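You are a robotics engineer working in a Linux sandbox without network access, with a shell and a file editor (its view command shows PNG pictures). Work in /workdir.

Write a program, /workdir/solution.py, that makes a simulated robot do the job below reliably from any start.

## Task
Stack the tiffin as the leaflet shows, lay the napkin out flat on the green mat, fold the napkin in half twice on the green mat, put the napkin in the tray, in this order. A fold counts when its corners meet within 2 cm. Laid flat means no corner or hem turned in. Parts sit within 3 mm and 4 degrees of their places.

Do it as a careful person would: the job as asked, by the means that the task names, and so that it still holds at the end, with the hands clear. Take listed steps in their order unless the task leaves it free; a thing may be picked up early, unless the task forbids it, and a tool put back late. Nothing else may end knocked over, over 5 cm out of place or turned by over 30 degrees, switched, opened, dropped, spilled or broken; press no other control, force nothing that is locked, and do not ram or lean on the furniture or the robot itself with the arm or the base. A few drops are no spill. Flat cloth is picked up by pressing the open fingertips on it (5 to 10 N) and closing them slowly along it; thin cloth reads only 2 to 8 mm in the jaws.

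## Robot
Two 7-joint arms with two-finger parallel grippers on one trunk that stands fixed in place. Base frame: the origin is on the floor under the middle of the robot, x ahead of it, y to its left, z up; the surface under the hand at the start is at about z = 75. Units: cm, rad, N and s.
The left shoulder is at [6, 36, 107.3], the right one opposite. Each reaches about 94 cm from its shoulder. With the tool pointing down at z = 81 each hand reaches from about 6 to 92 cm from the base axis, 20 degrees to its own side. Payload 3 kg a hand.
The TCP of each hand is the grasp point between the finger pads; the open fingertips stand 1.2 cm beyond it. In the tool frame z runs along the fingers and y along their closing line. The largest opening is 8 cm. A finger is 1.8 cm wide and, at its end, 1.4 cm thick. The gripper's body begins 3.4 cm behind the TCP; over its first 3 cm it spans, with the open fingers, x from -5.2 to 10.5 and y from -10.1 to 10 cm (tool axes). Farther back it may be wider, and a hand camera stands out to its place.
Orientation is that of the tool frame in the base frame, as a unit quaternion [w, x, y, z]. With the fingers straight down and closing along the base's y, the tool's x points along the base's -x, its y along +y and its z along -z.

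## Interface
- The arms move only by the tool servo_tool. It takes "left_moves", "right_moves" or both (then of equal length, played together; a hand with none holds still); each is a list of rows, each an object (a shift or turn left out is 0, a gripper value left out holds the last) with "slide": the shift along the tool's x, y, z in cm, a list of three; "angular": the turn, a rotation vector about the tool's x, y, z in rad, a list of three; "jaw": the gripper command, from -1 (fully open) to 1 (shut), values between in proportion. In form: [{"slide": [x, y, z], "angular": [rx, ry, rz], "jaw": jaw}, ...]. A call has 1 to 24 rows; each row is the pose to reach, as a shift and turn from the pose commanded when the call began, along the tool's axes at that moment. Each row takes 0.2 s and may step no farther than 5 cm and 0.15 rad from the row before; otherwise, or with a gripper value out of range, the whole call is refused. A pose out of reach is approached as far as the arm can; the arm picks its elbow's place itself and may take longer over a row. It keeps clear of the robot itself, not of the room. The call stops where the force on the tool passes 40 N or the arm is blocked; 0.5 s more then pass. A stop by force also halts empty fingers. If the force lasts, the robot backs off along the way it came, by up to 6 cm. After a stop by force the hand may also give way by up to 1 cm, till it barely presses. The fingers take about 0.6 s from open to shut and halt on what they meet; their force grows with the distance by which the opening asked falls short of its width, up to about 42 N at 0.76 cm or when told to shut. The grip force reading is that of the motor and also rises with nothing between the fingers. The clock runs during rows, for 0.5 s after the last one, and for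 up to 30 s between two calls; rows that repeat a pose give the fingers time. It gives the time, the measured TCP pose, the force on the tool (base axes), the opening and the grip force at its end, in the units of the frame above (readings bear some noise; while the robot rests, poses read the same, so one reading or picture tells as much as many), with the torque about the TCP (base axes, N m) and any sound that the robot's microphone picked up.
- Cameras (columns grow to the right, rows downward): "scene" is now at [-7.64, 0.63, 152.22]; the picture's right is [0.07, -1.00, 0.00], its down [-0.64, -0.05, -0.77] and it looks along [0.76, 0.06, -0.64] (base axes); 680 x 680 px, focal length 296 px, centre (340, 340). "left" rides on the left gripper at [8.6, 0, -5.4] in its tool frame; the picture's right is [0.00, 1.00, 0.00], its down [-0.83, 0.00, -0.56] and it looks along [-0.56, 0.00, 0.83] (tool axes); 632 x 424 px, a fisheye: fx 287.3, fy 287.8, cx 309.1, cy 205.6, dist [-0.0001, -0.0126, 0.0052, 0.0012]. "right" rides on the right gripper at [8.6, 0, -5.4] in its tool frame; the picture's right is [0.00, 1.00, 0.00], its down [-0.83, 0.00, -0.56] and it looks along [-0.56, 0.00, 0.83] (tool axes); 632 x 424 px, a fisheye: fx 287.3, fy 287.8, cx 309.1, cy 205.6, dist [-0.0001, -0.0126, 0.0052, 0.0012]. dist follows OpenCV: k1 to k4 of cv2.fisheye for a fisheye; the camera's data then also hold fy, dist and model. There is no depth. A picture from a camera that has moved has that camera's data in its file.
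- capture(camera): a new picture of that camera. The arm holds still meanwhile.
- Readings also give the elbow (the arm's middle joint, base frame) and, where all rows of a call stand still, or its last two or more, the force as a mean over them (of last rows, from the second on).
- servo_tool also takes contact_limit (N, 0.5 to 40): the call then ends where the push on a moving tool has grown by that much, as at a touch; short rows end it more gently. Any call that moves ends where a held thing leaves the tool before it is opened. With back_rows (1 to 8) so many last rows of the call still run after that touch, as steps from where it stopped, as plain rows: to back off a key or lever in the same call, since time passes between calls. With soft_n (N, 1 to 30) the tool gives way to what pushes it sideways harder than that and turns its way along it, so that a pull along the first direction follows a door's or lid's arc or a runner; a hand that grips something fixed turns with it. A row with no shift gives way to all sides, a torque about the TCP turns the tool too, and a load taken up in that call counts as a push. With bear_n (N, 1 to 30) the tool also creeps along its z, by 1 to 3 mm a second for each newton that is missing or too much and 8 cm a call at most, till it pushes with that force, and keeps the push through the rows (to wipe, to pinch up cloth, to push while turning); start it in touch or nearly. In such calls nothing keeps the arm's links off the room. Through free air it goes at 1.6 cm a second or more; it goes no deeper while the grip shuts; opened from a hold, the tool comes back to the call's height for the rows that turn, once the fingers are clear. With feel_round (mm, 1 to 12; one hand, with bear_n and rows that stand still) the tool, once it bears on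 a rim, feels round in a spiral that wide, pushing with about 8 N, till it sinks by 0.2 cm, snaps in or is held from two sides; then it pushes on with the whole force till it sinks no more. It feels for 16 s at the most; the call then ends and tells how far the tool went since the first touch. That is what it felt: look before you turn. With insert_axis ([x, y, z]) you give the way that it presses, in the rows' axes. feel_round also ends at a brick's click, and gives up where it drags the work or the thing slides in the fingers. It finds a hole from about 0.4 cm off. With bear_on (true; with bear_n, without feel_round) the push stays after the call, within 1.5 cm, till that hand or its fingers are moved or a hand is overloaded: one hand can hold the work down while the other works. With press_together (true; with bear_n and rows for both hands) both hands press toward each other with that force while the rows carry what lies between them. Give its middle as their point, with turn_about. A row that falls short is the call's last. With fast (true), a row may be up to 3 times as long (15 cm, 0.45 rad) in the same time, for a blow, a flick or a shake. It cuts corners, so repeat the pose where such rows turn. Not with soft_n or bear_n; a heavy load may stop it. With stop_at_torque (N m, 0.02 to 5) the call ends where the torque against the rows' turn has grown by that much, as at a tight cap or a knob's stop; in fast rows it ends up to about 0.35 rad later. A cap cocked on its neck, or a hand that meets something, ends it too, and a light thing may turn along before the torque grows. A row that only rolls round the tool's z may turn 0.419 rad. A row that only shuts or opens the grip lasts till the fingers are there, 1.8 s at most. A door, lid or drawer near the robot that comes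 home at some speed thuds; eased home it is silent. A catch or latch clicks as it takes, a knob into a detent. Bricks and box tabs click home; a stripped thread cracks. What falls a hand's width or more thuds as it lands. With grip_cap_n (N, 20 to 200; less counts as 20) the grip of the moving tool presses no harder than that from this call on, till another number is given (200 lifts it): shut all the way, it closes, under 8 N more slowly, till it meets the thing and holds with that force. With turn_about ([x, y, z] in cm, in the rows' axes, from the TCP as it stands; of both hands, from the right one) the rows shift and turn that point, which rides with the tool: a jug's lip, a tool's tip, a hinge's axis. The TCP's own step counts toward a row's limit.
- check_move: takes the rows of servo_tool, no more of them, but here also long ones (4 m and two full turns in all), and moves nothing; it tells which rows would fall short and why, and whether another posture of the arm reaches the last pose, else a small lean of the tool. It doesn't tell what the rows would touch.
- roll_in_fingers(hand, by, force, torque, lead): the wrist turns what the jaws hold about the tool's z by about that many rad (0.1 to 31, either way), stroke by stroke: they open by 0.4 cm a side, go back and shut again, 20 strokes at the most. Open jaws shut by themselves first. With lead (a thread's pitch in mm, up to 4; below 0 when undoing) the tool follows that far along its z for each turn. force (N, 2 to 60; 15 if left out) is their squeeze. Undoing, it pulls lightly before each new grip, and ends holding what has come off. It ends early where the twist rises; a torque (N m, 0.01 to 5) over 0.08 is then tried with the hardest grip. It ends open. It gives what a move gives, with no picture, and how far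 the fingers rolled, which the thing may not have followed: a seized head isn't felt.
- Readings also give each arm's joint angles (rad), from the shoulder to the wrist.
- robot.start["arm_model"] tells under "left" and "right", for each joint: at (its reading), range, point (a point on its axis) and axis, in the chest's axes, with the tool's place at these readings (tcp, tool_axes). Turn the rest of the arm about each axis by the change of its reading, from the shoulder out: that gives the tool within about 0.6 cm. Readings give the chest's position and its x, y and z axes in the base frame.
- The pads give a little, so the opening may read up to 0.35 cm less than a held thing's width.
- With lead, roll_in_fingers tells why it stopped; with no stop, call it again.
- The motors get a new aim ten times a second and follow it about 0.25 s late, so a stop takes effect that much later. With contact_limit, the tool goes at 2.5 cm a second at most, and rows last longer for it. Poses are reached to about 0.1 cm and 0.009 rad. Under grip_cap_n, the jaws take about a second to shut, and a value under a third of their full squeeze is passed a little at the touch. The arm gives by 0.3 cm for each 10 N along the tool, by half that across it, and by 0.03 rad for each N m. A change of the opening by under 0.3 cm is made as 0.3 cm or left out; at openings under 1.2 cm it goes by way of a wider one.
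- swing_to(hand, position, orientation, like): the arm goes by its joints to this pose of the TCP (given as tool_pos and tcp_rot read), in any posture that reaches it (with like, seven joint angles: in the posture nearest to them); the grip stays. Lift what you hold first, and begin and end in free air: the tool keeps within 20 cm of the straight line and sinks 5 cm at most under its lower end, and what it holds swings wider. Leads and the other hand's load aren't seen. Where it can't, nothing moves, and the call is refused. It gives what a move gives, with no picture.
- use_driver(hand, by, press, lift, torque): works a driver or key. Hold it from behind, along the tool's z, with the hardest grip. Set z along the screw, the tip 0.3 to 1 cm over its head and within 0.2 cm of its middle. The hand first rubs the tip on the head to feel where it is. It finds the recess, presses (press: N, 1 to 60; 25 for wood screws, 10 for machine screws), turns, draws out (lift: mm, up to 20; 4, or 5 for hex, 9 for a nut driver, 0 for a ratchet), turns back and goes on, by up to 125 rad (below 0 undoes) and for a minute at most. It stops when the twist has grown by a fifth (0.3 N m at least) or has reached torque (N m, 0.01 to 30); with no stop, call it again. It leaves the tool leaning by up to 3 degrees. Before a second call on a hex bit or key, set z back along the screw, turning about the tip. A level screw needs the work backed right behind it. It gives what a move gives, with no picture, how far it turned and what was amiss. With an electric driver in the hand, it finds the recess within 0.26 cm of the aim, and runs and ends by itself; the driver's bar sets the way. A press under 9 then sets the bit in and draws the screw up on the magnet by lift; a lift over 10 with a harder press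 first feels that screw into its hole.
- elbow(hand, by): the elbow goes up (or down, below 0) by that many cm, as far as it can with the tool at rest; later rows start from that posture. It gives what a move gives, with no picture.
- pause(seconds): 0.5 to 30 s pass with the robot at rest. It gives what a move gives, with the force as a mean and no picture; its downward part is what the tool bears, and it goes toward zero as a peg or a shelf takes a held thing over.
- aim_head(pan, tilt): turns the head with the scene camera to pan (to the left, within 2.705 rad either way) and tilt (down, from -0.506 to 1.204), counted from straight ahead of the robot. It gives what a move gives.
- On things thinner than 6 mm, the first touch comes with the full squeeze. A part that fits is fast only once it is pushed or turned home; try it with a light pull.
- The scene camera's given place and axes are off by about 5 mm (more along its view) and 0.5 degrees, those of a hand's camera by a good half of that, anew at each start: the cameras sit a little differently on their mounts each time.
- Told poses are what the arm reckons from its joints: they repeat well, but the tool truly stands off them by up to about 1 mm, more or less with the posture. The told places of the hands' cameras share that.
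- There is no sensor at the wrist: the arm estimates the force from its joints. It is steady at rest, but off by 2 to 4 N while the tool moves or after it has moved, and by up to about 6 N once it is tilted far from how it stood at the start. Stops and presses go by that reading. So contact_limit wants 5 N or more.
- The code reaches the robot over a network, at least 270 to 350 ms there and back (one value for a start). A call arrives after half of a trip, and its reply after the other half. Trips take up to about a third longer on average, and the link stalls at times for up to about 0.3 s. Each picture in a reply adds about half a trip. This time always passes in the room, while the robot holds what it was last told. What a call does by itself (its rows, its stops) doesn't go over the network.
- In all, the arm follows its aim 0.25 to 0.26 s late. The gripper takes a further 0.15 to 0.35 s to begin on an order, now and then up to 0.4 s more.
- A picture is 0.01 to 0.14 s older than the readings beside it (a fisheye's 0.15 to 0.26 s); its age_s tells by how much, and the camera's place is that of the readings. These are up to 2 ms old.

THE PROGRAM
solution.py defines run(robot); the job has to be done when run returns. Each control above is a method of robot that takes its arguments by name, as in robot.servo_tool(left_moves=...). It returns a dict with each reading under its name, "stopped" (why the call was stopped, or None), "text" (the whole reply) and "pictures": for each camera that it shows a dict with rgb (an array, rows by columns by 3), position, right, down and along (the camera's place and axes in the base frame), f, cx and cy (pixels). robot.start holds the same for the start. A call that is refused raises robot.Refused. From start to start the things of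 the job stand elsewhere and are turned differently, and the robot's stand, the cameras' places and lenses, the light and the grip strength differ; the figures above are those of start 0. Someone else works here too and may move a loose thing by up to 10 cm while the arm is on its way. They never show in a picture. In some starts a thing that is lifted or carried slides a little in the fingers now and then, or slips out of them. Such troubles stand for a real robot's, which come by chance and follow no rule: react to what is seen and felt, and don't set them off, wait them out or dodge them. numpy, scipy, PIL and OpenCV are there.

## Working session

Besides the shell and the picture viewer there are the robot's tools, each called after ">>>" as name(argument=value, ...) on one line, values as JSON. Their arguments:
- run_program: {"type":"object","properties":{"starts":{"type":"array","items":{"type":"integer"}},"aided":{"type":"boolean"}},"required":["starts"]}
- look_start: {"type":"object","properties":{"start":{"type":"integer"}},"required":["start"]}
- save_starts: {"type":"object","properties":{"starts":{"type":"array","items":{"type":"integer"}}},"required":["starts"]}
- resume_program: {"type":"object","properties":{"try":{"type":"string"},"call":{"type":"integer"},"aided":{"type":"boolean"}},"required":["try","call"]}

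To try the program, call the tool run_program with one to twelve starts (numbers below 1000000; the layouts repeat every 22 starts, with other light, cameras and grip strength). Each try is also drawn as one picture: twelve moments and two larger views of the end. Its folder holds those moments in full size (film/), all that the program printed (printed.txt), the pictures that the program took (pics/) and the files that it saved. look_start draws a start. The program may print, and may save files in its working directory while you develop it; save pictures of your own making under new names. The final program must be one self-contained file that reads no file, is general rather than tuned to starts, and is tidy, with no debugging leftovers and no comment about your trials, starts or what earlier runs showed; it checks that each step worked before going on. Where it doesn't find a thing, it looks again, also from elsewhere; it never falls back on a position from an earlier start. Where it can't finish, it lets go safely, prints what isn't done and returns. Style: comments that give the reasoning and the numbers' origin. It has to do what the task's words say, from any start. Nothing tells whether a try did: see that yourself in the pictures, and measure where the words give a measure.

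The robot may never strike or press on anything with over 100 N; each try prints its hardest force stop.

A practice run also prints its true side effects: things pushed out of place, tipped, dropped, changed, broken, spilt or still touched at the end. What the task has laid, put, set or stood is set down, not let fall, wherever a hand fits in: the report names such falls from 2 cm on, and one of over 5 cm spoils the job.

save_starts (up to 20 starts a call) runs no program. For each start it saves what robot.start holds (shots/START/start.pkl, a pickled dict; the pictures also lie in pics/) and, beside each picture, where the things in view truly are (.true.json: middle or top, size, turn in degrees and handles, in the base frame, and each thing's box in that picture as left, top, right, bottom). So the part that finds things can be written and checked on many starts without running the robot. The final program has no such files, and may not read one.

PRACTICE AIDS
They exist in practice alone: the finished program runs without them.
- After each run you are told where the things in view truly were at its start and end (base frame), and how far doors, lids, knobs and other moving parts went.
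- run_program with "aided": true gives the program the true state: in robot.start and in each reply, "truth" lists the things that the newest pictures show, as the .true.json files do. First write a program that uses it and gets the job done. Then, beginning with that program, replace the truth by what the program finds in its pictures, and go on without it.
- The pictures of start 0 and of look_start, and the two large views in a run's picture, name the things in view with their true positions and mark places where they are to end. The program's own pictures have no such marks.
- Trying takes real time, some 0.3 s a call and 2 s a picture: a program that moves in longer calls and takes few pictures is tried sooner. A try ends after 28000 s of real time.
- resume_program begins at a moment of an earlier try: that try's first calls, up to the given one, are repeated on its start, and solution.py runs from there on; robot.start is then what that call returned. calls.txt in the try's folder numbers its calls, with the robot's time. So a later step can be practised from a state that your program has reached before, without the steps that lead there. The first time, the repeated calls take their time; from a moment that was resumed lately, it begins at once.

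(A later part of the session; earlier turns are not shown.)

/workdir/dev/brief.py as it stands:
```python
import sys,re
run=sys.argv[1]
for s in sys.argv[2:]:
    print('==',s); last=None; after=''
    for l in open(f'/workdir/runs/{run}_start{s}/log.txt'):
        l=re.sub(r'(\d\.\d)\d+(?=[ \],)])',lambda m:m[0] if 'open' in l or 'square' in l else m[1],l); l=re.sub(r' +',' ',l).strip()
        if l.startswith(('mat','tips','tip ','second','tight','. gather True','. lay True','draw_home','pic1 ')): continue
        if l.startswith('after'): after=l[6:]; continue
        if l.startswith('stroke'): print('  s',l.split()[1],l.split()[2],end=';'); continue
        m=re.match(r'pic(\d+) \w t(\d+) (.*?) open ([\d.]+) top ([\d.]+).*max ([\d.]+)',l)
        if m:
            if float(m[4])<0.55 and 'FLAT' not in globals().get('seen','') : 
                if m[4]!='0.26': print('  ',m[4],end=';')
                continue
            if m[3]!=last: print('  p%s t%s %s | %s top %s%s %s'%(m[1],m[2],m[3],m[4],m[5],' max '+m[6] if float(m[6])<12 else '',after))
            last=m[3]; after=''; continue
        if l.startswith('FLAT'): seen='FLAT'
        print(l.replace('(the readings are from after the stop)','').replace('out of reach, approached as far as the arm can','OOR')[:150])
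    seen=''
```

>>> run_program(starts=[95,96,88,90,94,98,111,85,99,101,102,108], aided=true)

```text
start 95: the program ran to its end; ended at 559 s after 196 calls; force stops 0; side effects: none; picture: runs/071_start95/film.png
truly, at the start (base frame, cm): rice tin middle [54.2, 51.7, 77.3], turned -97.0 degrees; dal tin middle [72.5, 37.0, 77.3], turned -90.0 degrees; stew tin middle [68.6, 53.9, 77.3], turned -72.0 degrees; tiffin lid middle [84.0, 49.1, 76.7], turned -97.0 degrees; napkin middle [84.3, -23.9, 76.7], its own corners [[83.0, -14.0, 75.3], [88.5, -20.8, 75.1], [91.6, -30.3, 75.1], [76.8, -23.1, 75.1]], 26% lying open; green mat top [66.5, 12.5, 75.2], turned 90.0 degrees; tray top [52.4, -21.6, 75.5], turned -118.0 degrees; tray middle [52.4, -21.6, 76.4], turned -118.0 degrees; salt cup middle [58.0, 76.5, 77.0], turned -90.0 degrees; spice scoop middle [59.0, 68.0, 75.5], turned -20.0 degrees; turmeric cup middle [58.0, 85.5, 77.0], turned -90.0 degrees
truly, at the end (base frame, cm): rice tin middle [54.2, 51.7, 77.3], turned -97.0 degrees; dal tin middle [72.5, 37.0, 77.3], turned -90.0 degrees; stew tin middle [68.6, 53.9, 77.3], turned -72.0 degrees; tiffin lid middle [84.0, 49.1, 76.7], turned -97.0 degrees; napkin middle [68.4, 7.4, 75.6], its own corners [[69.2, -10.5, 75.1], [60.4, 1.1, 76.7], [71.8, 24.7, 77.6], [61.1, 11.6, 76.8]], 51% lying open; green mat top [66.5, 12.5, 75.2], turned 90.0 degrees; tray top [52.4, -21.6, 75.5], turned -118.0 degrees; tiffin leaflet middle [92.8, 15.9, 88.3], turned -89.0 degrees; tiffin carrier middle [58.7, 37.0, 82.0], turned -90.0 degrees; tray middle [52.4, -21.6, 76.4], turned -118.0 degrees

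start 96: the program ran to its end; ended at 623 s after 237 calls; force stops 0; side effects: none; picture: runs/071_start96/film.png
truly, at the start (base frame, cm): rice tin middle [56.4, 41.8, 77.3], turned -64.0 degrees; dal tin middle [71.3, 27.9, 77.3], turned -89.0 degrees; stew tin middle [71.3, 40.1, 77.3], turned -90.0 degrees; tiffin lid middle [85.7, 38.0, 76.7], turned -92.0 degrees; napkin middle [84.3, -33.9, 76.7], its own corners [[83.0, -24.0, 75.3], [88.5, -30.9, 75.1], [91.6, -40.3, 75.1], [76.7, -33.1, 75.1]], 26% lying open; green mat top [66.5, 2.5, 75.2], turned 90.0 degrees; tray top [61.4, -33.6, 75.5], turned -87.0 degrees; tiffin carrier middle [58.7, 27.0, 82.0], turned -90.0 degrees; tray middle [61.4, -33.6, 76.4], turned -87.0 degrees
truly, at the end (base frame, cm): rice tin middle [56.4, 41.8, 77.3], turned -64.0 degrees; dal tin middle [71.3, 27.9, 77.3], turned -89.0 degrees; stew tin middle [71.3, 40.1, 77.3], turned -90.0 degrees; tiffin lid middle [85.7, 38.0, 76.7], turned -92.0 degrees; napkin middle [60.7, -34.5, 76.0], its own corners [[66.4, -27.1, 76.2], [66.2, -27.2, 76.7], [66.8, -28.5, 76.9], [66.2, -27.5, 75.6]], 25% lying open; green mat top [66.5, 2.5, 75.2], turned 90.0 degrees; tray top [61.4, -33.6, 75.5], turned -87.0 degrees; tray middle [61.4, -33.6, 76.4], turned -87.0 degrees; salt cup middle [58.1, 66.5, 77.0], turned -90.0 degrees; spice scoop middle [59.1, 58.0, 75.5], turned -20.0 degrees; turmeric cup middle [58.1, 75.5, 77.0], turned -90.0 degrees

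start 88: the program ran to its end; ended at 659 s after 238 calls; force stops 0; side effects: none; picture: runs/071_start88/film.png
truly, at the start (base frame, cm): rice tin middle [54.9, 39.4, 77.3], turned -90.0 degrees; dal tin middle [72.2, 27.0, 77.3], turned -91.0 degrees; stew tin middle [66.4, 43.2, 77.3], turned -89.0 degrees; tiffin lid middle [85.0, 38.6, 76.7], turned -87.0 degrees; napkin middle [84.3, -33.9, 76.7], its own corners [[83.0, -24.0, 75.3], [88.5, -30.8, 75.1], [91.6, -40.3, 75.1], [76.8, -33.1, 75.1]], 26% lying open; green mat top [66.5, 2.5, 75.2], turned 90.0 degrees; tray top [56.5, -30.0, 75.5], turned -106.0 degrees; tiffin carrier middle [58.7, 27.0, 82.0], turned -90.0 degrees; tray middle [56.5, -30.0, 76.4], turned -106.0 degrees; spice scoop middle [59.0, 58.0, 75.5], turned -20.0 degrees; tiffin leaflet middle [93.7, 4.5, 88.3], turned -90.0 degrees
truly, at the end (base frame, cm): rice tin middle [54.9, 39.4, 77.3], turned -90.0 degrees; dal tin middle [72.2, 27.0, 77.3], turned -91.0 degrees; stew tin middle [66.4, 43.2, 77.3], turned -89.0 degrees; tiffin lid middle [85.0, 38.6, 76.7], turned -87.0 degrees; napkin middle [66.7, 0.5, 75.4], its own corners [[77.8, 14.6, 75.3], [53.5, 13.5, 75.3], [53.9, -13.4, 76.3], [79.8, -11.9, 76.5]], 95% lying open; green mat top [66.5, 2.5, 75.2], turned 90.0 degrees; tray top [56.5, -30.0, 75.5], turned -106.0 degrees; tiffin leaflet middle [93.7, 4.5, 88.3], turned -90.0 degrees; tiffin carrier middle [58.7, 27.0, 82.0], turned -90.0 degrees; salt cup middle [58.0, 66.5, 77.0], turned -90.0 degrees; tray middle [56.5, -30.0, 76.4], turned -106.0 degrees; spice scoop middle [59.0, 58.0, 75.5], turned -20.0 degrees; turmeric cup middle [58.0, 75.5, 77.0], turned -90.0 degrees

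start 90: the program ran to its end; ended at 574 s after 205 calls; force stops 0; side effects: none; picture: runs/071_start90/film.png
truly, at the start (base frame, cm): rice tin middle [56.4, 43.0, 77.3], turned -68.0 degrees; dal tin middle [72.5, 27.0, 77.3], turned -90.0 degrees; stew tin middle [70.7, 41.3, 77.3], turned -95.0 degrees; tiffin lid middle [84.5, 35.0, 76.7], turned -77.0 degrees; napkin middle [84.3, -33.9, 76.7], its own corners [[83.0, -24.0, 75.3], [88.5, -30.8, 75.1], [91.6, -40.3, 75.1], [76.8, -33.1, 75.1]], 26% lying open; green mat top [66.5, 2.5, 75.2], turned 90.0 degrees; tray top [59.4, -30.8, 75.5], turned -108.0 degrees; tiffin carrier middle [58.7, 27.0, 82.0], turned -90.0 degrees; tray middle [59.4, -30.8, 76.4], turned -108.0 degrees
truly, at the end (base frame, cm): rice tin middle [56.4, 43.0, 77.3], turned -68.0 degrees; dal tin middle [72.5, 27.0, 77.3], turned -90.0 degrees; stew tin middle [70.7, 41.3, 77.3], turned -95.0 degrees; tiffin lid middle [84.5, 35.0, 76.7], turned -77.0 degrees; napkin middle [65.9, 1.8, 75.4], its own corners [[78.1, -12.6, 75.3], [80.1, 13.6, 75.9], [53.5, 16.1, 75.8], [52.7, -9.6, 75.3]], 96% lying open; green mat top [66.5, 2.5, 75.2], turned 90.0 degrees; tray top [59.4, -30.8, 75.5], turned -108.0 degrees; tiffin leaflet middle [93.7, 4.5, 88.3], turned -90.0 degrees; tiffin carrier middle [58.7, 27.0, 82.0], turned -90.0 degrees; salt cup middle [58.0, 66.5, 77.0], turned -90.0 degrees; spice scoop middle [59.0, 58.0, 75.5], turned -20.0 degrees; turmeric cup middle [58.0, 75.5, 77.0], turned -90.0 degrees; tray middle [59.4, -30.8, 76.4], turned -108.0 degrees

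start 94: the program ran to its end; ended at 650 s after 221 calls; force stops 0; side effects: none; picture: runs/071_start94/film.png
truly, at the start (base frame, cm): rice tin middle [54.4, 50.8, 77.3], turned -113.0 degrees; dal tin middle [72.5, 37.0, 77.3], turned -90.0 degrees; stew tin middle [68.7, 54.4, 77.3], turned -95.0 degrees; tiffin lid middle [86.0, 46.8, 76.7], turned -118.0 degrees; napkin middle [84.3, -23.9, 76.7], its own corners [[83.0, -14.0, 75.3], [88.5, -20.8, 75.1], [91.6, -30.3, 75.1], [76.8, -23.1, 75.1]], 26% lying open; green mat top [66.5, 12.5, 75.2], turned 90.0 degrees; tray top [58.6, -17.7, 75.5], turned -87.0 degrees; tiffin carrier middle [58.7, 37.0, 82.0], turned -90.0 degrees; tray middle [58.6, -17.7, 76.4], turned -87.0 degrees; spice scoop middle [59.0, 68.0, 75.5], turned -20.0 degrees
truly, at the end (base frame, cm): rice tin middle [54.4, 50.8, 77.3], turned -113.0 degrees; dal tin middle [72.5, 37.0, 77.3], turned -90.0 degrees; stew tin middle [68.7, 54.4, 77.3], turned -95.0 degrees; tiffin lid middle [86.0, 46.8, 76.7], turned -118.0 degrees; napkin middle [65.8, 8.4, 75.5], its own corners [[78.2, 22.4, 75.8], [78.4, -2.2, 75.6], [52.1, -5.3, 75.3], [55.0, 21.6, 76.2]], 86% lying open; green mat top [66.5, 12.5, 75.2], turned 90.0 degrees; tray top [58.6, -17.7, 75.5], turned -87.0 degrees; tiffin leaflet middle [92.9, 15.8, 88.3], turned -88.0 degrees; tiffin carrier middle [58.7, 37.0, 82.0], turned -90.0 degrees; tray middle [58.6, -17.7, 76.4], turned -87.0 degrees

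start 98: the program ran to its end; ended at 701 s after 261 calls; force stops 0; side effects: none; picture: runs/071_start98/film.png
truly, at the start (base frame, cm): rice tin middle [44.8, 36.0, 77.3], turned -104.0 degrees; dal tin middle [71.4, 27.9, 77.3], turned -87.0 degrees; stew tin middle [64.9, 40.9, 77.3], turned -107.0 degrees; tiffin lid middle [81.0, 39.8, 76.7], turned -93.0 degrees; napkin middle [84.3, -33.9, 76.7], its own corners [[83.0, -24.0, 75.3], [88.5, -30.8, 75.1], [91.6, -40.3, 75.1], [76.8, -33.1, 75.1]], 26% lying open; green mat top [66.5, 2.5, 75.2], turned 90.0 degrees; tray top [56.2, -30.4, 75.5], turned -97.0 degrees; tiffin carrier middle [58.7, 27.0, 82.0], turned -90.0 degrees; tray middle [56.2, -30.4, 76.4], turned -97.0 degrees; spice scoop middle [59.0, 58.0, 75.5], turned -20.0 degrees
truly, at the end (base frame, cm): rice tin middle [44.8, 36.0, 77.3], turned -104.0 degrees; dal tin middle [71.4, 27.9, 77.3], turned -87.0 degrees; stew tin middle [64.9, 40.9, 77.3], turned -107.0 degrees; tiffin lid middle [81.0, 39.8, 76.7], turned -93.0 degrees; napkin middle [56.5, -30.6, 76.0], its own corners [[64.5, -27.3, 76.8], [62.8, -24.6, 77.1], [63.2, -24.9, 77.2], [62.4, -25.3, 76.4]], 25% lying open; green mat top [66.5, 2.5, 75.2], turned 90.0 degrees; tray top [56.2, -30.4, 75.5], turned -97.0 degrees; tray middle [56.2, -30.4, 76.4], turned -97.0 degrees; salt cup middle [58.0, 66.5, 77.0], turned -90.0 degrees; turmeric cup middle [58.0, 75.5, 77.0], turned -90.0 degrees; spice scoop middle [59.0, 58.0, 75.5], turned -20.0 degrees

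start 111: the program ran to its end; ended at 603 s after 207 calls; force stops 1, the hardest at 40 N; side effects: none; picture: runs/071_start111/film.png
truly, at the start (base frame, cm): rice tin middle [45.2, 27.4, 77.3], turned -92.0 degrees; dal tin middle [71.9, 16.8, 77.3], turned -93.0 degrees; stew tin middle [69.9, 31.5, 77.3], turned -76.0 degrees; tiffin lid middle [84.2, 28.3, 76.7], turned -78.0 degrees; napkin middle [84.3, -43.9, 76.7], its own corners [[83.0, -34.0, 75.3], [88.5, -40.9, 75.1], [91.6, -50.3, 75.1], [76.7, -43.1, 75.1]], 26% lying open; green mat top [66.5, -7.5, 75.2], turned 90.0 degrees; tray top [60.5, -39.4, 75.5], turned -93.0 degrees; tiffin carrier middle [58.7, 17.0, 82.0], turned -90.0 degrees; tray middle [60.5, -39.4, 76.4], turned -93.0 degrees
truly, at the end (base frame, cm): rice tin middle [45.2, 27.4, 77.3], turned -92.0 degrees; dal tin middle [71.9, 16.8, 77.3], turned -93.0 degrees; stew tin middle [69.9, 31.5, 77.3], turned -76.0 degrees; tiffin lid middle [84.2, 28.3, 76.7], turned -78.0 degrees; napkin middle [71.2, -10.0, 76.0], its own corners [[66.2, -0.5, 75.3], [76.7, -7.3, 75.3], [57.3, -13.0, 77.9], [78.2, -21.1, 76.9]], 43% lying open; green mat top [66.5, -7.5, 75.2], turned 90.0 degrees; tray top [60.5, -39.4, 75.5], turned -93.0 degrees; tiffin leaflet middle [93.7, -5.5, 88.3], turned -90.0 degrees; tiffin carrier middle [58.7, 17.0, 82.0], turned -90.0 degrees; tray middle [60.5, -39.4, 76.4], turned -93.0 degrees; turmeric cup middle [58.1, 65.5, 77.0], turned -90.0 degrees; salt cup middle [58.1, 56.5, 77.0], turned -90.0 degrees; spice scoop middle [59.1, 48.0, 75.5], turned -20.0 degrees

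start 85: the program ran to its end; ended at 663 s after 251 calls; force stops 1, the hardest at 40 N; side effects: none; picture: runs/071_start85/film.png
truly, at the start (base frame, cm): rice tin middle [54.1, 61.7, 77.3], turned -89.0 degrees; dal tin middle [72.6, 47.0, 77.3], turned -90.0 degrees; stew tin middle [66.7, 62.5, 77.3], turned -98.0 degrees; tiffin lid middle [79.9, 61.8, 76.7], turned -96.0 degrees; napkin middle [84.3, -13.9, 76.7], its own corners [[83.0, -4.0, 75.3], [88.5, -10.9, 75.1], [91.6, -20.3, 75.1], [76.7, -13.1, 75.1]], 26% lying open; green mat top [66.5, 22.5, 75.2], turned 90.0 degrees; tray top [54.8, -12.6, 75.5], turned -121.0 degrees; tray middle [54.8, -12.6, 76.4], turned -121.0 degrees; tiffin carrier middle [58.7, 47.0, 82.0], turned -90.0 degrees
truly, at the end (base frame, cm): rice tin middle [54.1, 61.7, 77.3], turned -89.0 degrees; dal tin middle [72.6, 47.0, 77.3], turned -90.0 degrees; stew tin middle [66.7, 62.5, 77.3], turned -98.0 degrees; tiffin lid middle [79.9, 61.8, 76.7], turned -96.0 degrees; napkin middle [64.0, 20.8, 75.5], its own corners [[77.4, 33.7, 76.5], [76.4, 8.0, 76.3], [50.0, 8.0, 75.4], [52.5, 34.7, 76.0]], 91% lying open; green mat top [66.5, 22.5, 75.2], turned 90.0 degrees; tray top [54.8, -12.6, 75.5], turned -121.0 degrees; tiffin leaflet middle [93.1, 24.2, 88.3], turned -88.0 degrees; tiffin carrier middle [58.7, 47.0, 82.0], turned -90.0 degrees; tray middle [54.8, -12.6, 76.4], turned -121.0 degrees

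start 99: the program ran to its end; ended at 580 s after 220 calls; force stops 1, the hardest at 40 N; side effects: none; picture: runs/071_start99/film.png
truly, at the start (base frame, cm): rice tin middle [57.8, 55.1, 77.3], turned -117.0 degrees; dal tin middle [72.5, 37.0, 77.3], turned -90.0 degrees; stew tin middle [70.9, 50.3, 77.3], turned -94.0 degrees; tiffin lid middle [83.8, 43.1, 76.7], turned -94.0 degrees; napkin middle [84.3, -23.9, 76.7], its own corners [[83.0, -14.0, 75.3], [88.5, -20.8, 75.1], [91.6, -30.3, 75.1], [76.8, -23.1, 75.1]], 26% lying open; green mat top [66.5, 12.5, 75.2], turned 90.0 degrees; tray top [61.3, -19.0, 75.5], turned -84.0 degrees; tiffin carrier middle [58.7, 37.0, 82.0], turned -90.0 degrees; tray middle [61.3, -19.0, 76.4], turned -84.0 degrees
truly, at the end (base frame, cm): rice tin middle [57.8, 55.1, 77.3], turned -117.0 degrees; dal tin middle [72.5, 37.0, 77.3], turned -90.0 degrees; stew tin middle [70.9, 50.3, 77.3], turned -94.0 degrees; tiffin lid middle [83.8, 43.1, 76.7], turned -94.0 degrees; napkin middle [61.2, -19.6, 76.0], its own corners [[66.8, -12.6, 76.0], [66.6, -12.3, 76.1], [67.5, -14.3, 77.0], [66.6, -12.2, 75.6]], 25% lying open; green mat top [66.5, 12.5, 75.2], turned 90.0 degrees; tray top [61.3, -19.0, 75.5], turned -84.0 degrees; tray middle [61.3, -19.0, 76.4], turned -84.0 degrees; spice scoop middle [59.0, 68.0, 75.5], turned -20.0 degrees; salt cup middle [58.0, 76.5, 77.0], turned -90.0 degrees; turmeric cup middle [58.0, 85.5, 77.0], turned -90.0 degrees

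start 101: the program ran to its end; ended at 689 s after 251 calls; force stops 0; side effects: none; picture: runs/071_start101/film.png
truly, at the start (base frame, cm): rice tin middle [56.9, 41.1, 77.3], turned -65.0 degrees; dal tin middle [72.1, 27.1, 77.3], turned -92.0 degrees; stew tin middle [71.7, 43.7, 77.3], turned -87.0 degrees; tiffin lid middle [84.9, 37.3, 76.7], turned -71.0 degrees; napkin middle [84.3, -33.9, 76.7], its own corners [[83.0, -24.0, 75.3], [88.5, -30.8, 75.1], [91.6, -40.3, 75.1], [76.8, -33.1, 75.1]], 26% lying open; green mat top [66.5, 2.5, 75.2], turned 90.0 degrees; tray top [57.4, -31.5, 75.5], turned -71.0 degrees; tiffin carrier middle [58.7, 27.0, 82.0], turned -90.0 degrees; tray middle [57.4, -31.5, 76.4], turned -71.0 degrees; spice scoop middle [59.0, 58.0, 75.5], turned -20.0 degrees
truly, at the end (base frame, cm): rice tin middle [56.9, 41.1, 77.3], turned -65.0 degrees; dal tin middle [72.1, 27.1, 77.3], turned -92.0 degrees; stew tin middle [71.7, 43.7, 77.3], turned -87.0 degrees; tiffin lid middle [84.9, 37.3, 76.7], turned -71.0 degrees; napkin middle [71.3, -5.7, 75.5], its own corners [[65.4, -12.1, 76.7], [65.5, -12.8, 76.5], [65.3, -12.2, 76.4], [65.6, -12.0, 75.3]], 26% lying open; green mat top [66.5, 2.5, 75.2], turned 90.0 degrees; tray top [57.4, -31.5, 75.5], turned -71.0 degrees; tiffin leaflet middle [92.8, 5.2, 88.3], turned -90.0 degrees; tray middle [57.4, -31.5, 76.4], turned -71.0 degrees; salt cup middle [58.0, 66.5, 77.0], turned -90.0 degrees; spice scoop middle [59.0, 58.0, 75.5], turned -20.0 degrees; turmeric cup middle [58.0, 75.5, 77.0], turned -90.0 degrees; tiffin carrier middle [58.7, 27.0, 82.0], turned -90.0 degrees

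start 102: the program ran to its end; ended at 646 s after 228 calls; force stops 0; side effects: none; picture: runs/071_start102/film.png
truly, at the start (base frame, cm): rice tin middle [50.0, 41.2, 77.3], turned -125.0 degrees; dal tin middle [72.6, 27.0, 77.3], turned -90.0 degrees; stew tin middle [68.5, 40.6, 77.3], turned -85.0 degrees; tiffin lid middle [83.7, 33.0, 76.7], turned -85.0 degrees; napkin middle [84.3, -33.9, 76.7], its own corners [[83.0, -24.0, 75.3], [88.5, -30.9, 75.1], [91.6, -40.3, 75.1], [76.7, -33.1, 75.1]], 26% lying open; green mat top [66.5, 2.5, 75.2], turned 90.0 degrees; tray top [60.7, -32.6, 75.5], turned -77.0 degrees; tray middle [60.7, -32.6, 76.4], turned -77.0 degrees; tiffin carrier middle [58.7, 27.0, 82.0], turned -90.0 degrees; spice scoop middle [59.1, 58.0, 75.5], turned -20.0 degrees
truly, at the end (base frame, cm): rice tin middle [50.0, 41.2, 77.3], turned -125.0 degrees; dal tin middle [72.6, 27.0, 77.3], turned -90.0 degrees; stew tin middle [68.5, 40.6, 77.3], turned -85.0 degrees; tiffin lid middle [83.7, 33.0, 76.7], turned -85.0 degrees; napkin middle [65.4, 1.1, 75.4], its own corners [[78.2, -12.7, 75.4], [52.3, -12.3, 75.3], [52.2, 15.2, 75.7], [78.1, 13.2, 75.6]], 96% lying open; green mat top [66.5, 2.5, 75.2], turned 90.0 degrees; tray top [60.7, -32.6, 75.5], turned -77.0 degrees; tiffin leaflet middle [92.9, 5.2, 88.3], turned -90.0 degrees; tiffin carrier middle [58.7, 27.0, 82.0], turned -90.0 degrees; salt cup middle [58.1, 66.5, 77.0], turned -90.0 degrees; spice scoop middle [59.1, 58.0, 75.5], turned -20.0 degrees; turmeric cup middle [58.1, 75.5, 77.0], turned -90.0 degrees; tray middle [60.7, -32.6, 76.4], turned -77.0 degrees

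start 108: the program ran to its end; ended at 575 s after 208 calls; force stops 0; side effects: none; picture: runs/071_start108/film.png
truly, at the start (base frame, cm): rice tin middle [55.5, 53.0, 77.3], turned -81.0 degrees; dal tin middle [71.6, 37.5, 77.3], turned -81.0 degrees; stew tin middle [67.4, 53.1, 77.3], turned -89.0 degrees; tiffin lid middle [80.7, 50.7, 76.7], turned -109.0 degrees; napkin middle [84.3, -23.9, 76.7], its own corners [[83.0, -14.0, 75.3], [88.5, -20.8, 75.1], [91.6, -30.3, 75.1], [76.8, -23.1, 75.1]], 26% lying open; green mat top [66.5, 12.5, 75.2], turned 90.0 degrees; tray top [53.6, -18.1, 75.5], turned -93.0 degrees; tray middle [53.6, -18.1, 76.4], turned -93.0 degrees; salt cup middle [58.0, 76.5, 77.0], turned -90.0 degrees; spice scoop middle [59.0, 68.0, 75.5], turned -20.0 degrees; turmeric cup middle [58.0, 85.5, 77.0], turned -90.0 degrees
truly, at the end (base frame, cm): rice tin middle [55.5, 53.0, 77.3], turned -81.0 degrees; dal tin middle [71.6, 37.5, 77.3], turned -81.0 degrees; stew tin middle [67.4, 53.1, 77.3], turned -89.0 degrees; tiffin lid middle [80.7, 50.7, 76.7], turned -109.0 degrees; napkin middle [71.3, 7.0, 75.9], its own corners [[57.0, 10.1, 75.3], [70.5, -4.8, 75.8], [63.0, 2.6, 75.3], [78.7, 21.0, 77.5]], 49% lying open; green mat top [66.5, 12.5, 75.2], turned 90.0 degrees; tray top [53.6, -18.1, 75.5], turned -93.0 degrees; tiffin leaflet middle [93.7, 14.5, 88.3], turned -90.0 degrees; tiffin carrier middle [58.7, 37.0, 82.0], turned -90.0 degrees; tray middle [53.6, -18.1, 76.4], turned -93.0 degrees
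```

```bash
cd /workdir; python3 dev/brief.py 071 95 96 88 90 94 98 | cut -c1-210
```

```text
== 95
VARIANT (6.2 4.0 6.8 0.0) (2.6 0.3)
> open_up
   0.32;   0.42;   0.4;> open_up
   0.34;   0.54;   0.46;> open_up
   0.41;   0.43;   0.43;   0.43;> open_up
   0.31;FLIP left True 519.5 from ([ 44.3 22.0 102.1 1.5 -0.5 0. ] (-1.5 0.1 1.8 2.2 0.0 1.4 1.9)) to (68.6 21.9 79.1) [1.5 0.3 0. ] (-2.2 -0.8 2.5 1.9 1.0 0.
   0.48;FLIP left False 550.4 from ([75.5 22.0 86.9 1.1 -0.0 -0.1 ] (-2.3 -0.9 2.3 1.4 0.8 1.1 0.8)) to (30.1 64.1 103.9) [0. 0. 0.] (-1.3 -0.5 0.4 2.6 0.2 1.
FLIP left True 555.0 from ([ 30.1 64.1 103.9 0. 0. -0.0] (-1.3 -0.5 0.4 2.6 0.2 1.0 -1.0)) to (63.0 10.3 99.7) [-0.1 -0.2 0.0] (-1.9 -0.6 2.1 1.6 0.6 
   0.51;   0.51;GIVEUP time
== 96
VARIANT (4.7 5.0 6.8 0.0) (3.0 0.0)
> open_up
   0.36;   0.47;  p14 t197 52.8,-14.1,0.9 59.3,9.9,0.1 74.1,11.2,0.7 75.7,-14.8,0.2 | 0.7 top 2.3 
> turn_over
near {'left': ([59.3, 9.5]), 'right': ([ 52.7, -14.0])} (([ 53. -14.3] 0.7) ([ 76.8 -15.0] 0.7) ([77.8 8.3 ] 0.0) ([74.1 10.9] 0.2) ([59.4 9.5] 0.9))
  p15 t282 77.6,-11.6,0.1 77.1,14.7,0.8 51.5,15.6,0.4 52.4,-11.7,0.1 | 0.9 top 1.5 
square 668.88 0.91 1.0 [0.69 0.59 1.17 0.5 ] [0.69 0.23 1.17 0. ] 16.02
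  s 28 1.1;  p16 t304 77.2,-11.4,0.1 77.1,14.7,0.8 51.5,15.6,0.4 52.4,-11.7,0.1 | 0.91 top 1.3 
square 665.86 0.95 0.97 [0.7 0.81 2.53 0.44] [0.7 0.31 2.53 0. ] 16.97
> turn_over
near {'left': ([51.6, 15.5]), 'right': ([ 52.6, -11.4])} (([ 52.7 -11.5] 0.9) ([ 76.7 -10.8] 0.0) ([77.1 14.5] 0.9) ([51.5 15.5] 0.8))
  p17 t382 51.4,-13.3,1.2 51.2,13.9,0.1 77.8,14.7,0.7 76.7,-12.8,1.4 | 0.96 top 1.4 
square 705.62 1.0 0.25 [0.79 0.84 0.4 0.58] [0.22 0.84 0.22 0.42] 15.1
square 705.62 1.0 0.25 [0.79 0.84 0.4 0.58] [0.22 0.84 0.22 0.42] 15.1
> fold_across
@ gather
  p18 t398 52.2,-13.3,0.9 52.5,14.3,0.1 76.9,14.7,0.8 75.5,-12.9,1.6 | 0.89 top 1.8 
@ sweep
   0.49;   0.51;strip [ 64.9 14.8 65.2 -12.7 78.3 -11.9 78.2 14.1] [27.6 13.1 26.1 13.2] [0.6 0.7 0.3 0.1] 0.51
> fold_along
fold_along left [0. 0. 0. 0.0 0.0 0. ]
@ gather
   0.45;@ sweep
quarter [ 64.4 0.6 65.8 -13.0 77.9 -12.0 77.1 0.6] [13.7 12.1 12.7 12.6] [0.5 0.0 0.0 0.1] 0.75
is_quarter True
> put_in_tray
tow right (41 [70.7 -1.3 76.7 0. 0. -0.0] [ 61.5 -36.9 77.4 3.2 0. -0. ])
@ gather
   0.21;   0.25;   0.25;laid [ 52.4 -28.9 55.7 -41.1 67.5 -39.7 66.6 -27.1] [12.5 11.9 12.6 14.3] [0.3 0.0 0.1 0.5] 1.1 ([ 61.3 -33.6] 0.0)
is_quarter False
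   0.25;GIVEUP time
== 88
VARIANT (4.7 5.0 5.0 0.0) (2.6 0.3)
> open_up
   0.37;   0.31;   0.35;   0.35;> open_up
   0.37;  p17 t238 69.8,20.5,0.1 68.6,9.5,0.4 74.6,-14.8,2.5 56.5,-2.7,1.3 | 0.62 top 4.7 
  p18 t257 69.7,20.5,0.1 68.7,9.5,0.5 74.6,-14.9,2.5 56.5,-2.7,1.3 | 0.66 top 3.5 
> turn_over
near {'left': ([69.7, 20.1 ]), 'right': ([56.4, -3.2])} (([56.3 -3. ] 0.8) ([ 75.4 -15.2] 0.2) ([80.3 12.3] 0.4) ([69.6 20.0] 0.8))
> open_up
   0.35;  p22 t345 75.2,11.2,1.0 57.9,15.2,0.5 52.7,-10.7,1.4 73.3,-10.9,1.4 | 0.74 top 3.5 
  p23 t364 74.6,11.8,0.2 57.9,15.2,0.5 52.7,-10.7,1.4 73.4,-10.9,1.4 | 0.77 top 3.5 
> turn_over
near {'left': ([58.1, 15.1]), 'right': ([ 52.6, -10.2])} (([ 52.6 -10.2] 0.8) ([ 72.7 -14.7] 0.5) ([78.6 11.3] 0.6) ([58.1 15.1] 0.9))
  p24 t443 53.7,16.4,0.2 78.2,14.1,1.2 78.3,-12.4,0.1 53.5,-9.1,0.8 | 0.95 top 1.3 
square 698.28 1.0 0.19 [1.39 1.96 1.85 0.92] [0.57 1.96 1.61 0.92] 23.1
  s 14 1.9;  s 32 1.8;  s 28 1.6;  p25 t505 53.7,16.4,0.2 78.2,13.9,1.2 77.6,-11.9,0.1 52.7,-9.8,0.8 | 0.93 top 1.3 
square 680.02 0.99 0.32 [0.78 1.07 1.66 0.98] [0.78 1.07 1.47 0.98] 18.59
  s 32 1.6;  s 28 1.4;  p26 t546 53.7,16.4,0.2 78.2,13.9,1.2 78.0,-11.9,0.1 52.7,-9.8,0.8 | 0.93 top 1.3 
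square 679.1 0.97 0.46 [0.8 1.08 1.81 1.02] [0.8 1.08 1.35 1.02] 17.91
> turn_over
near {'left': ([54.0, 16.2]), 'right': ([52.9 , -9.7])} (([52.9 -9.7] 0.8) ([ 76.8 -11.5] 0.0) ([78.5 -9.6] 0.0) ([79.5 13.8 ] 0.8) ([53.9 16.1] 0.8))
  p27 t624 78.8,14.4,0.5 53.2,13.3,0.1 53.8,-13.5,1.2 79.5,-12.0,1.3 | 0.94 top 1.5 
square 696.97 1.0 0.12 [0.9 0.65 1.32 1.27] [0.9 0.24 0.33 1.27] 19.86
  s 41 1.2;  p28 t658 77.8,14.6,0.1 53.5,13.5,0.1 53.9,-13.4,1.1 79.8,-11.9,1.3 | 0.95 top 1.5 
square 697.05 1.0 0.1 [0.72 0.49 1.17 1.24] [0.72 0.25 0.28 1.24] 18.7
GIVEUP time
== 90
VARIANT (6.2 4.0 6.8 0.0) (3.0 0.0)
> open_up
   0.37;   0.41;   0.44;> open_up
   0.38;   0.45;  p17 t341 76.0,-13.3,1.7 77.5,10.6,0.1 51.2,11.2,0.4 52.4,-14.5,2.1 | 0.85 top 2.1 
> turn_over
near {'left': ([51.2, 11.0]), 'right': ([ 52.1, -15.1])} (([ 52.2 -15.2] 0.8) ([ 76.4 -13.5] 0.5) ([76.9 10.3] 0.4) ([51.1 10.9] 0.8))
  p18 t419 52.3,-12.4,1.2 52.0,14.6,0.8 78.1,14.4,0.2 77.9,-10.7,0.1 | 0.96 top 1.3 
square 700.37 1.0 0.13 [0.75 0.98 2.34 1.95] [0.57 0.74 2.34 1.95] 22.76
  s 28 2.3;  s 42 1.9;  p19 t470 52.3,-12.4,1.2 52.0,14.6,0.8 78.1,14.5,0.1 78.0,-10.7,0.2 | 0.95 top 1.2 
square 693.86 1.0 0.26 [0.74 0.79 2.02 1.94] [0.68 0.78 2.02 1.94] 23.05
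> turn_over
near {'left': ([52.1 , 14.6]), 'right': ([ 52.2, -12.4])} (([ 52.3 -12.5] 0.8) ([ 75.8 -11.7] 0.3) ([78.8 -8.8] 0.0) ([76.6 14.5] 0.9) ([52.0 14.5] 0.
  p20 t550 78.1,-12.6,0.1 80.1,13.6,0.7 53.5,16.1,0.6 52.2,-9.9,0.2 | 0.96 top 1.4 
square 715.03 1.0 0.14 [0.69 1.32 0.91 0.99] [0.58 1.32 0.91 0.99] 18.41
  s 14 1.3;  p21 t572 78.1,-12.6,0.1 80.1,13.6,0.7 53.5,16.1,0.6 52.7,-9.6,0.1 | 0.96 top 1.4 
square 706.05 1.0 0.15 [0.67 1.28 0.88 1.28] [0.57 1.28 0.88 1.28] 17.94
GIVEUP time
== 94
VARIANT (4.7 5.0 6.8 0.0) (2.6 0.3)
> open_up
   0.35;   0.49;   0.48;> open_up
   0.41;   0.38;   0.41;   0.41;> open_up
   0.38;. gather False (0.0 0.1)
   0.4;> open_up
   0.44;   0.37;   0.38;> open_up
   0.44;   0.44;  p26 t649 78.2,22.4,0.6 78.4,-2.2,0.4 52.1,-5.3,0.1 55.0,21.6,1.0 | 0.86 top 1.7 
GIVEUP time
== 98
VARIANT (4.7 5.0 5.0 0.0) (3.0 0.0)
> open_up
   0.39;  p13 t139 75.8,13.2,1.6 57.1,12.6,0.3 53.9,-13.7,0.1 74.4,-11.4,0.1 | 0.73 top 3.9 
  p14 t156 74.3,13.3,0.1 57.1,12.6,0.3 53.9,-13.7,0.1 74.5,-11.4,0.1 | 0.75 top 2.2 
> turn_over
near {'left': ([57.2, 12.5]), 'right': ([ 54.1 , -13.4])} (([ 54.1 -13.4] 0.9) ([ 76.9 -12.8] 0.3) ([76.9 12.4] 0.0) ([57.0 12.3] 0.9))
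  p15 t234 51.8,15.3,0.2 77.6,15.4,1.0 78.5,-12.0,0.1 53.4,-10.8,0.3 | 0.96 top 1.1 
square 684.05 1.0 0.17 [1.21 2.08 1.59 0.42] [1.06 2.08 0.45 0.21] 23.6
  s 14 2.0;  s 31 1.5;  s 1 1.0;  p16 t293 51.0,14.4,0.4 76.9,15.5,1.1 77.8,-12.0,0.1 53.1,-10.5,0.1 | 0.92 top 1.4 
square 674.96 1.0 0.39 [1.51 2.02 0.59 0.49] [1.15 2.02 0.41 0. ] 19.82
  s 14 2.0;  s 1 1.1;  p17 t334 51.9,15.0,0.1 76.2,15.8,1.1 77.9,-11.6,0.1 53.1,-10.4,0.1 | 0.9 top 1.2 
square 666.88 0.99 0.38 [1.57 1.97 0.49 0.58] [1.57 1.97 0.49 0. ] 19.44
> turn_over
near {'left': ([51.2, 14.5]), 'right': ([52.2, -8.9])} (([52.0 -8.5] 0.4) ([ 77.7 -11.1] 0.6) ([76.2 16. ] 0.9) ([51.3 14.4] 0.3))
  p18 t417 78.2,13.8,1.6 53.2,12.7,0.1 54.1,-14.8,0.4 77.1,-10.5,1.8 | 0.94 top 1.8 
square 697.64 1.0 0.11 [0.65 1.74 3.25 1.28] [0.65 0.4 3.25 1.28] 26.54
  s 28 3.2;  s 41 1.2;  p19 t468 79.4,13.8,1.0 53.2,12.7,0.1 54.1,-14.8,0.4 79.4,-12.2,1.1 | 0.95 top 1.8 
square 705.48 1.0 0.2 [0.8 0.39 0.87 0.42] [0.8 0.39 0.73 0.36] 16.22
> fold_across
@ gather
  p20 t485 78.4,14.0,1.1 54.5,12.9,0.1 55.3,-14.6,0.5 78.6,-12.4,1.2 | 0.88 top 1.9 
@ sweep
   0.49;   0.5;strip [ 65.5 15.4 64.1 -12.0 76.7 -12.0 78.1 14.2] [27.5 12.6 26.4 12.6] [0.6 0.5 0.1 0.2] 0.56
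> fold_along
fold_along left [ 0. 0. 0. -0.0 0. -0. ]
@ gather
   0.45;@ sweep
   0.25;   0.25;quarter [ 64.6 1.5 64.6 -12.0 77.6 -12.0 77.6 0.7] [13.6 13. 12.8 13.0] [0.2 0.2 0. 0.0] 0.37
is_quarter True
> put_in_tray
   0.25;tow right (39 [71.0 -0.8 76.7 -0.0 -0. -0.0] [ 55.7 -33.6 77.4 3.0 0. 0. ])
@ gather
   0.21;   0.25;   0.25;laid [ 50.5 -23.4 49.1 -35.6 61.4 -38.0 65.0 -24.9] [12.2 12.5 13.6 14.5] [0.1 0.0 0.1 1.8] 0.9 ([ 56.1 -30.4] -0.1)
is_quarter False
   0.25;GIVEUP time
```

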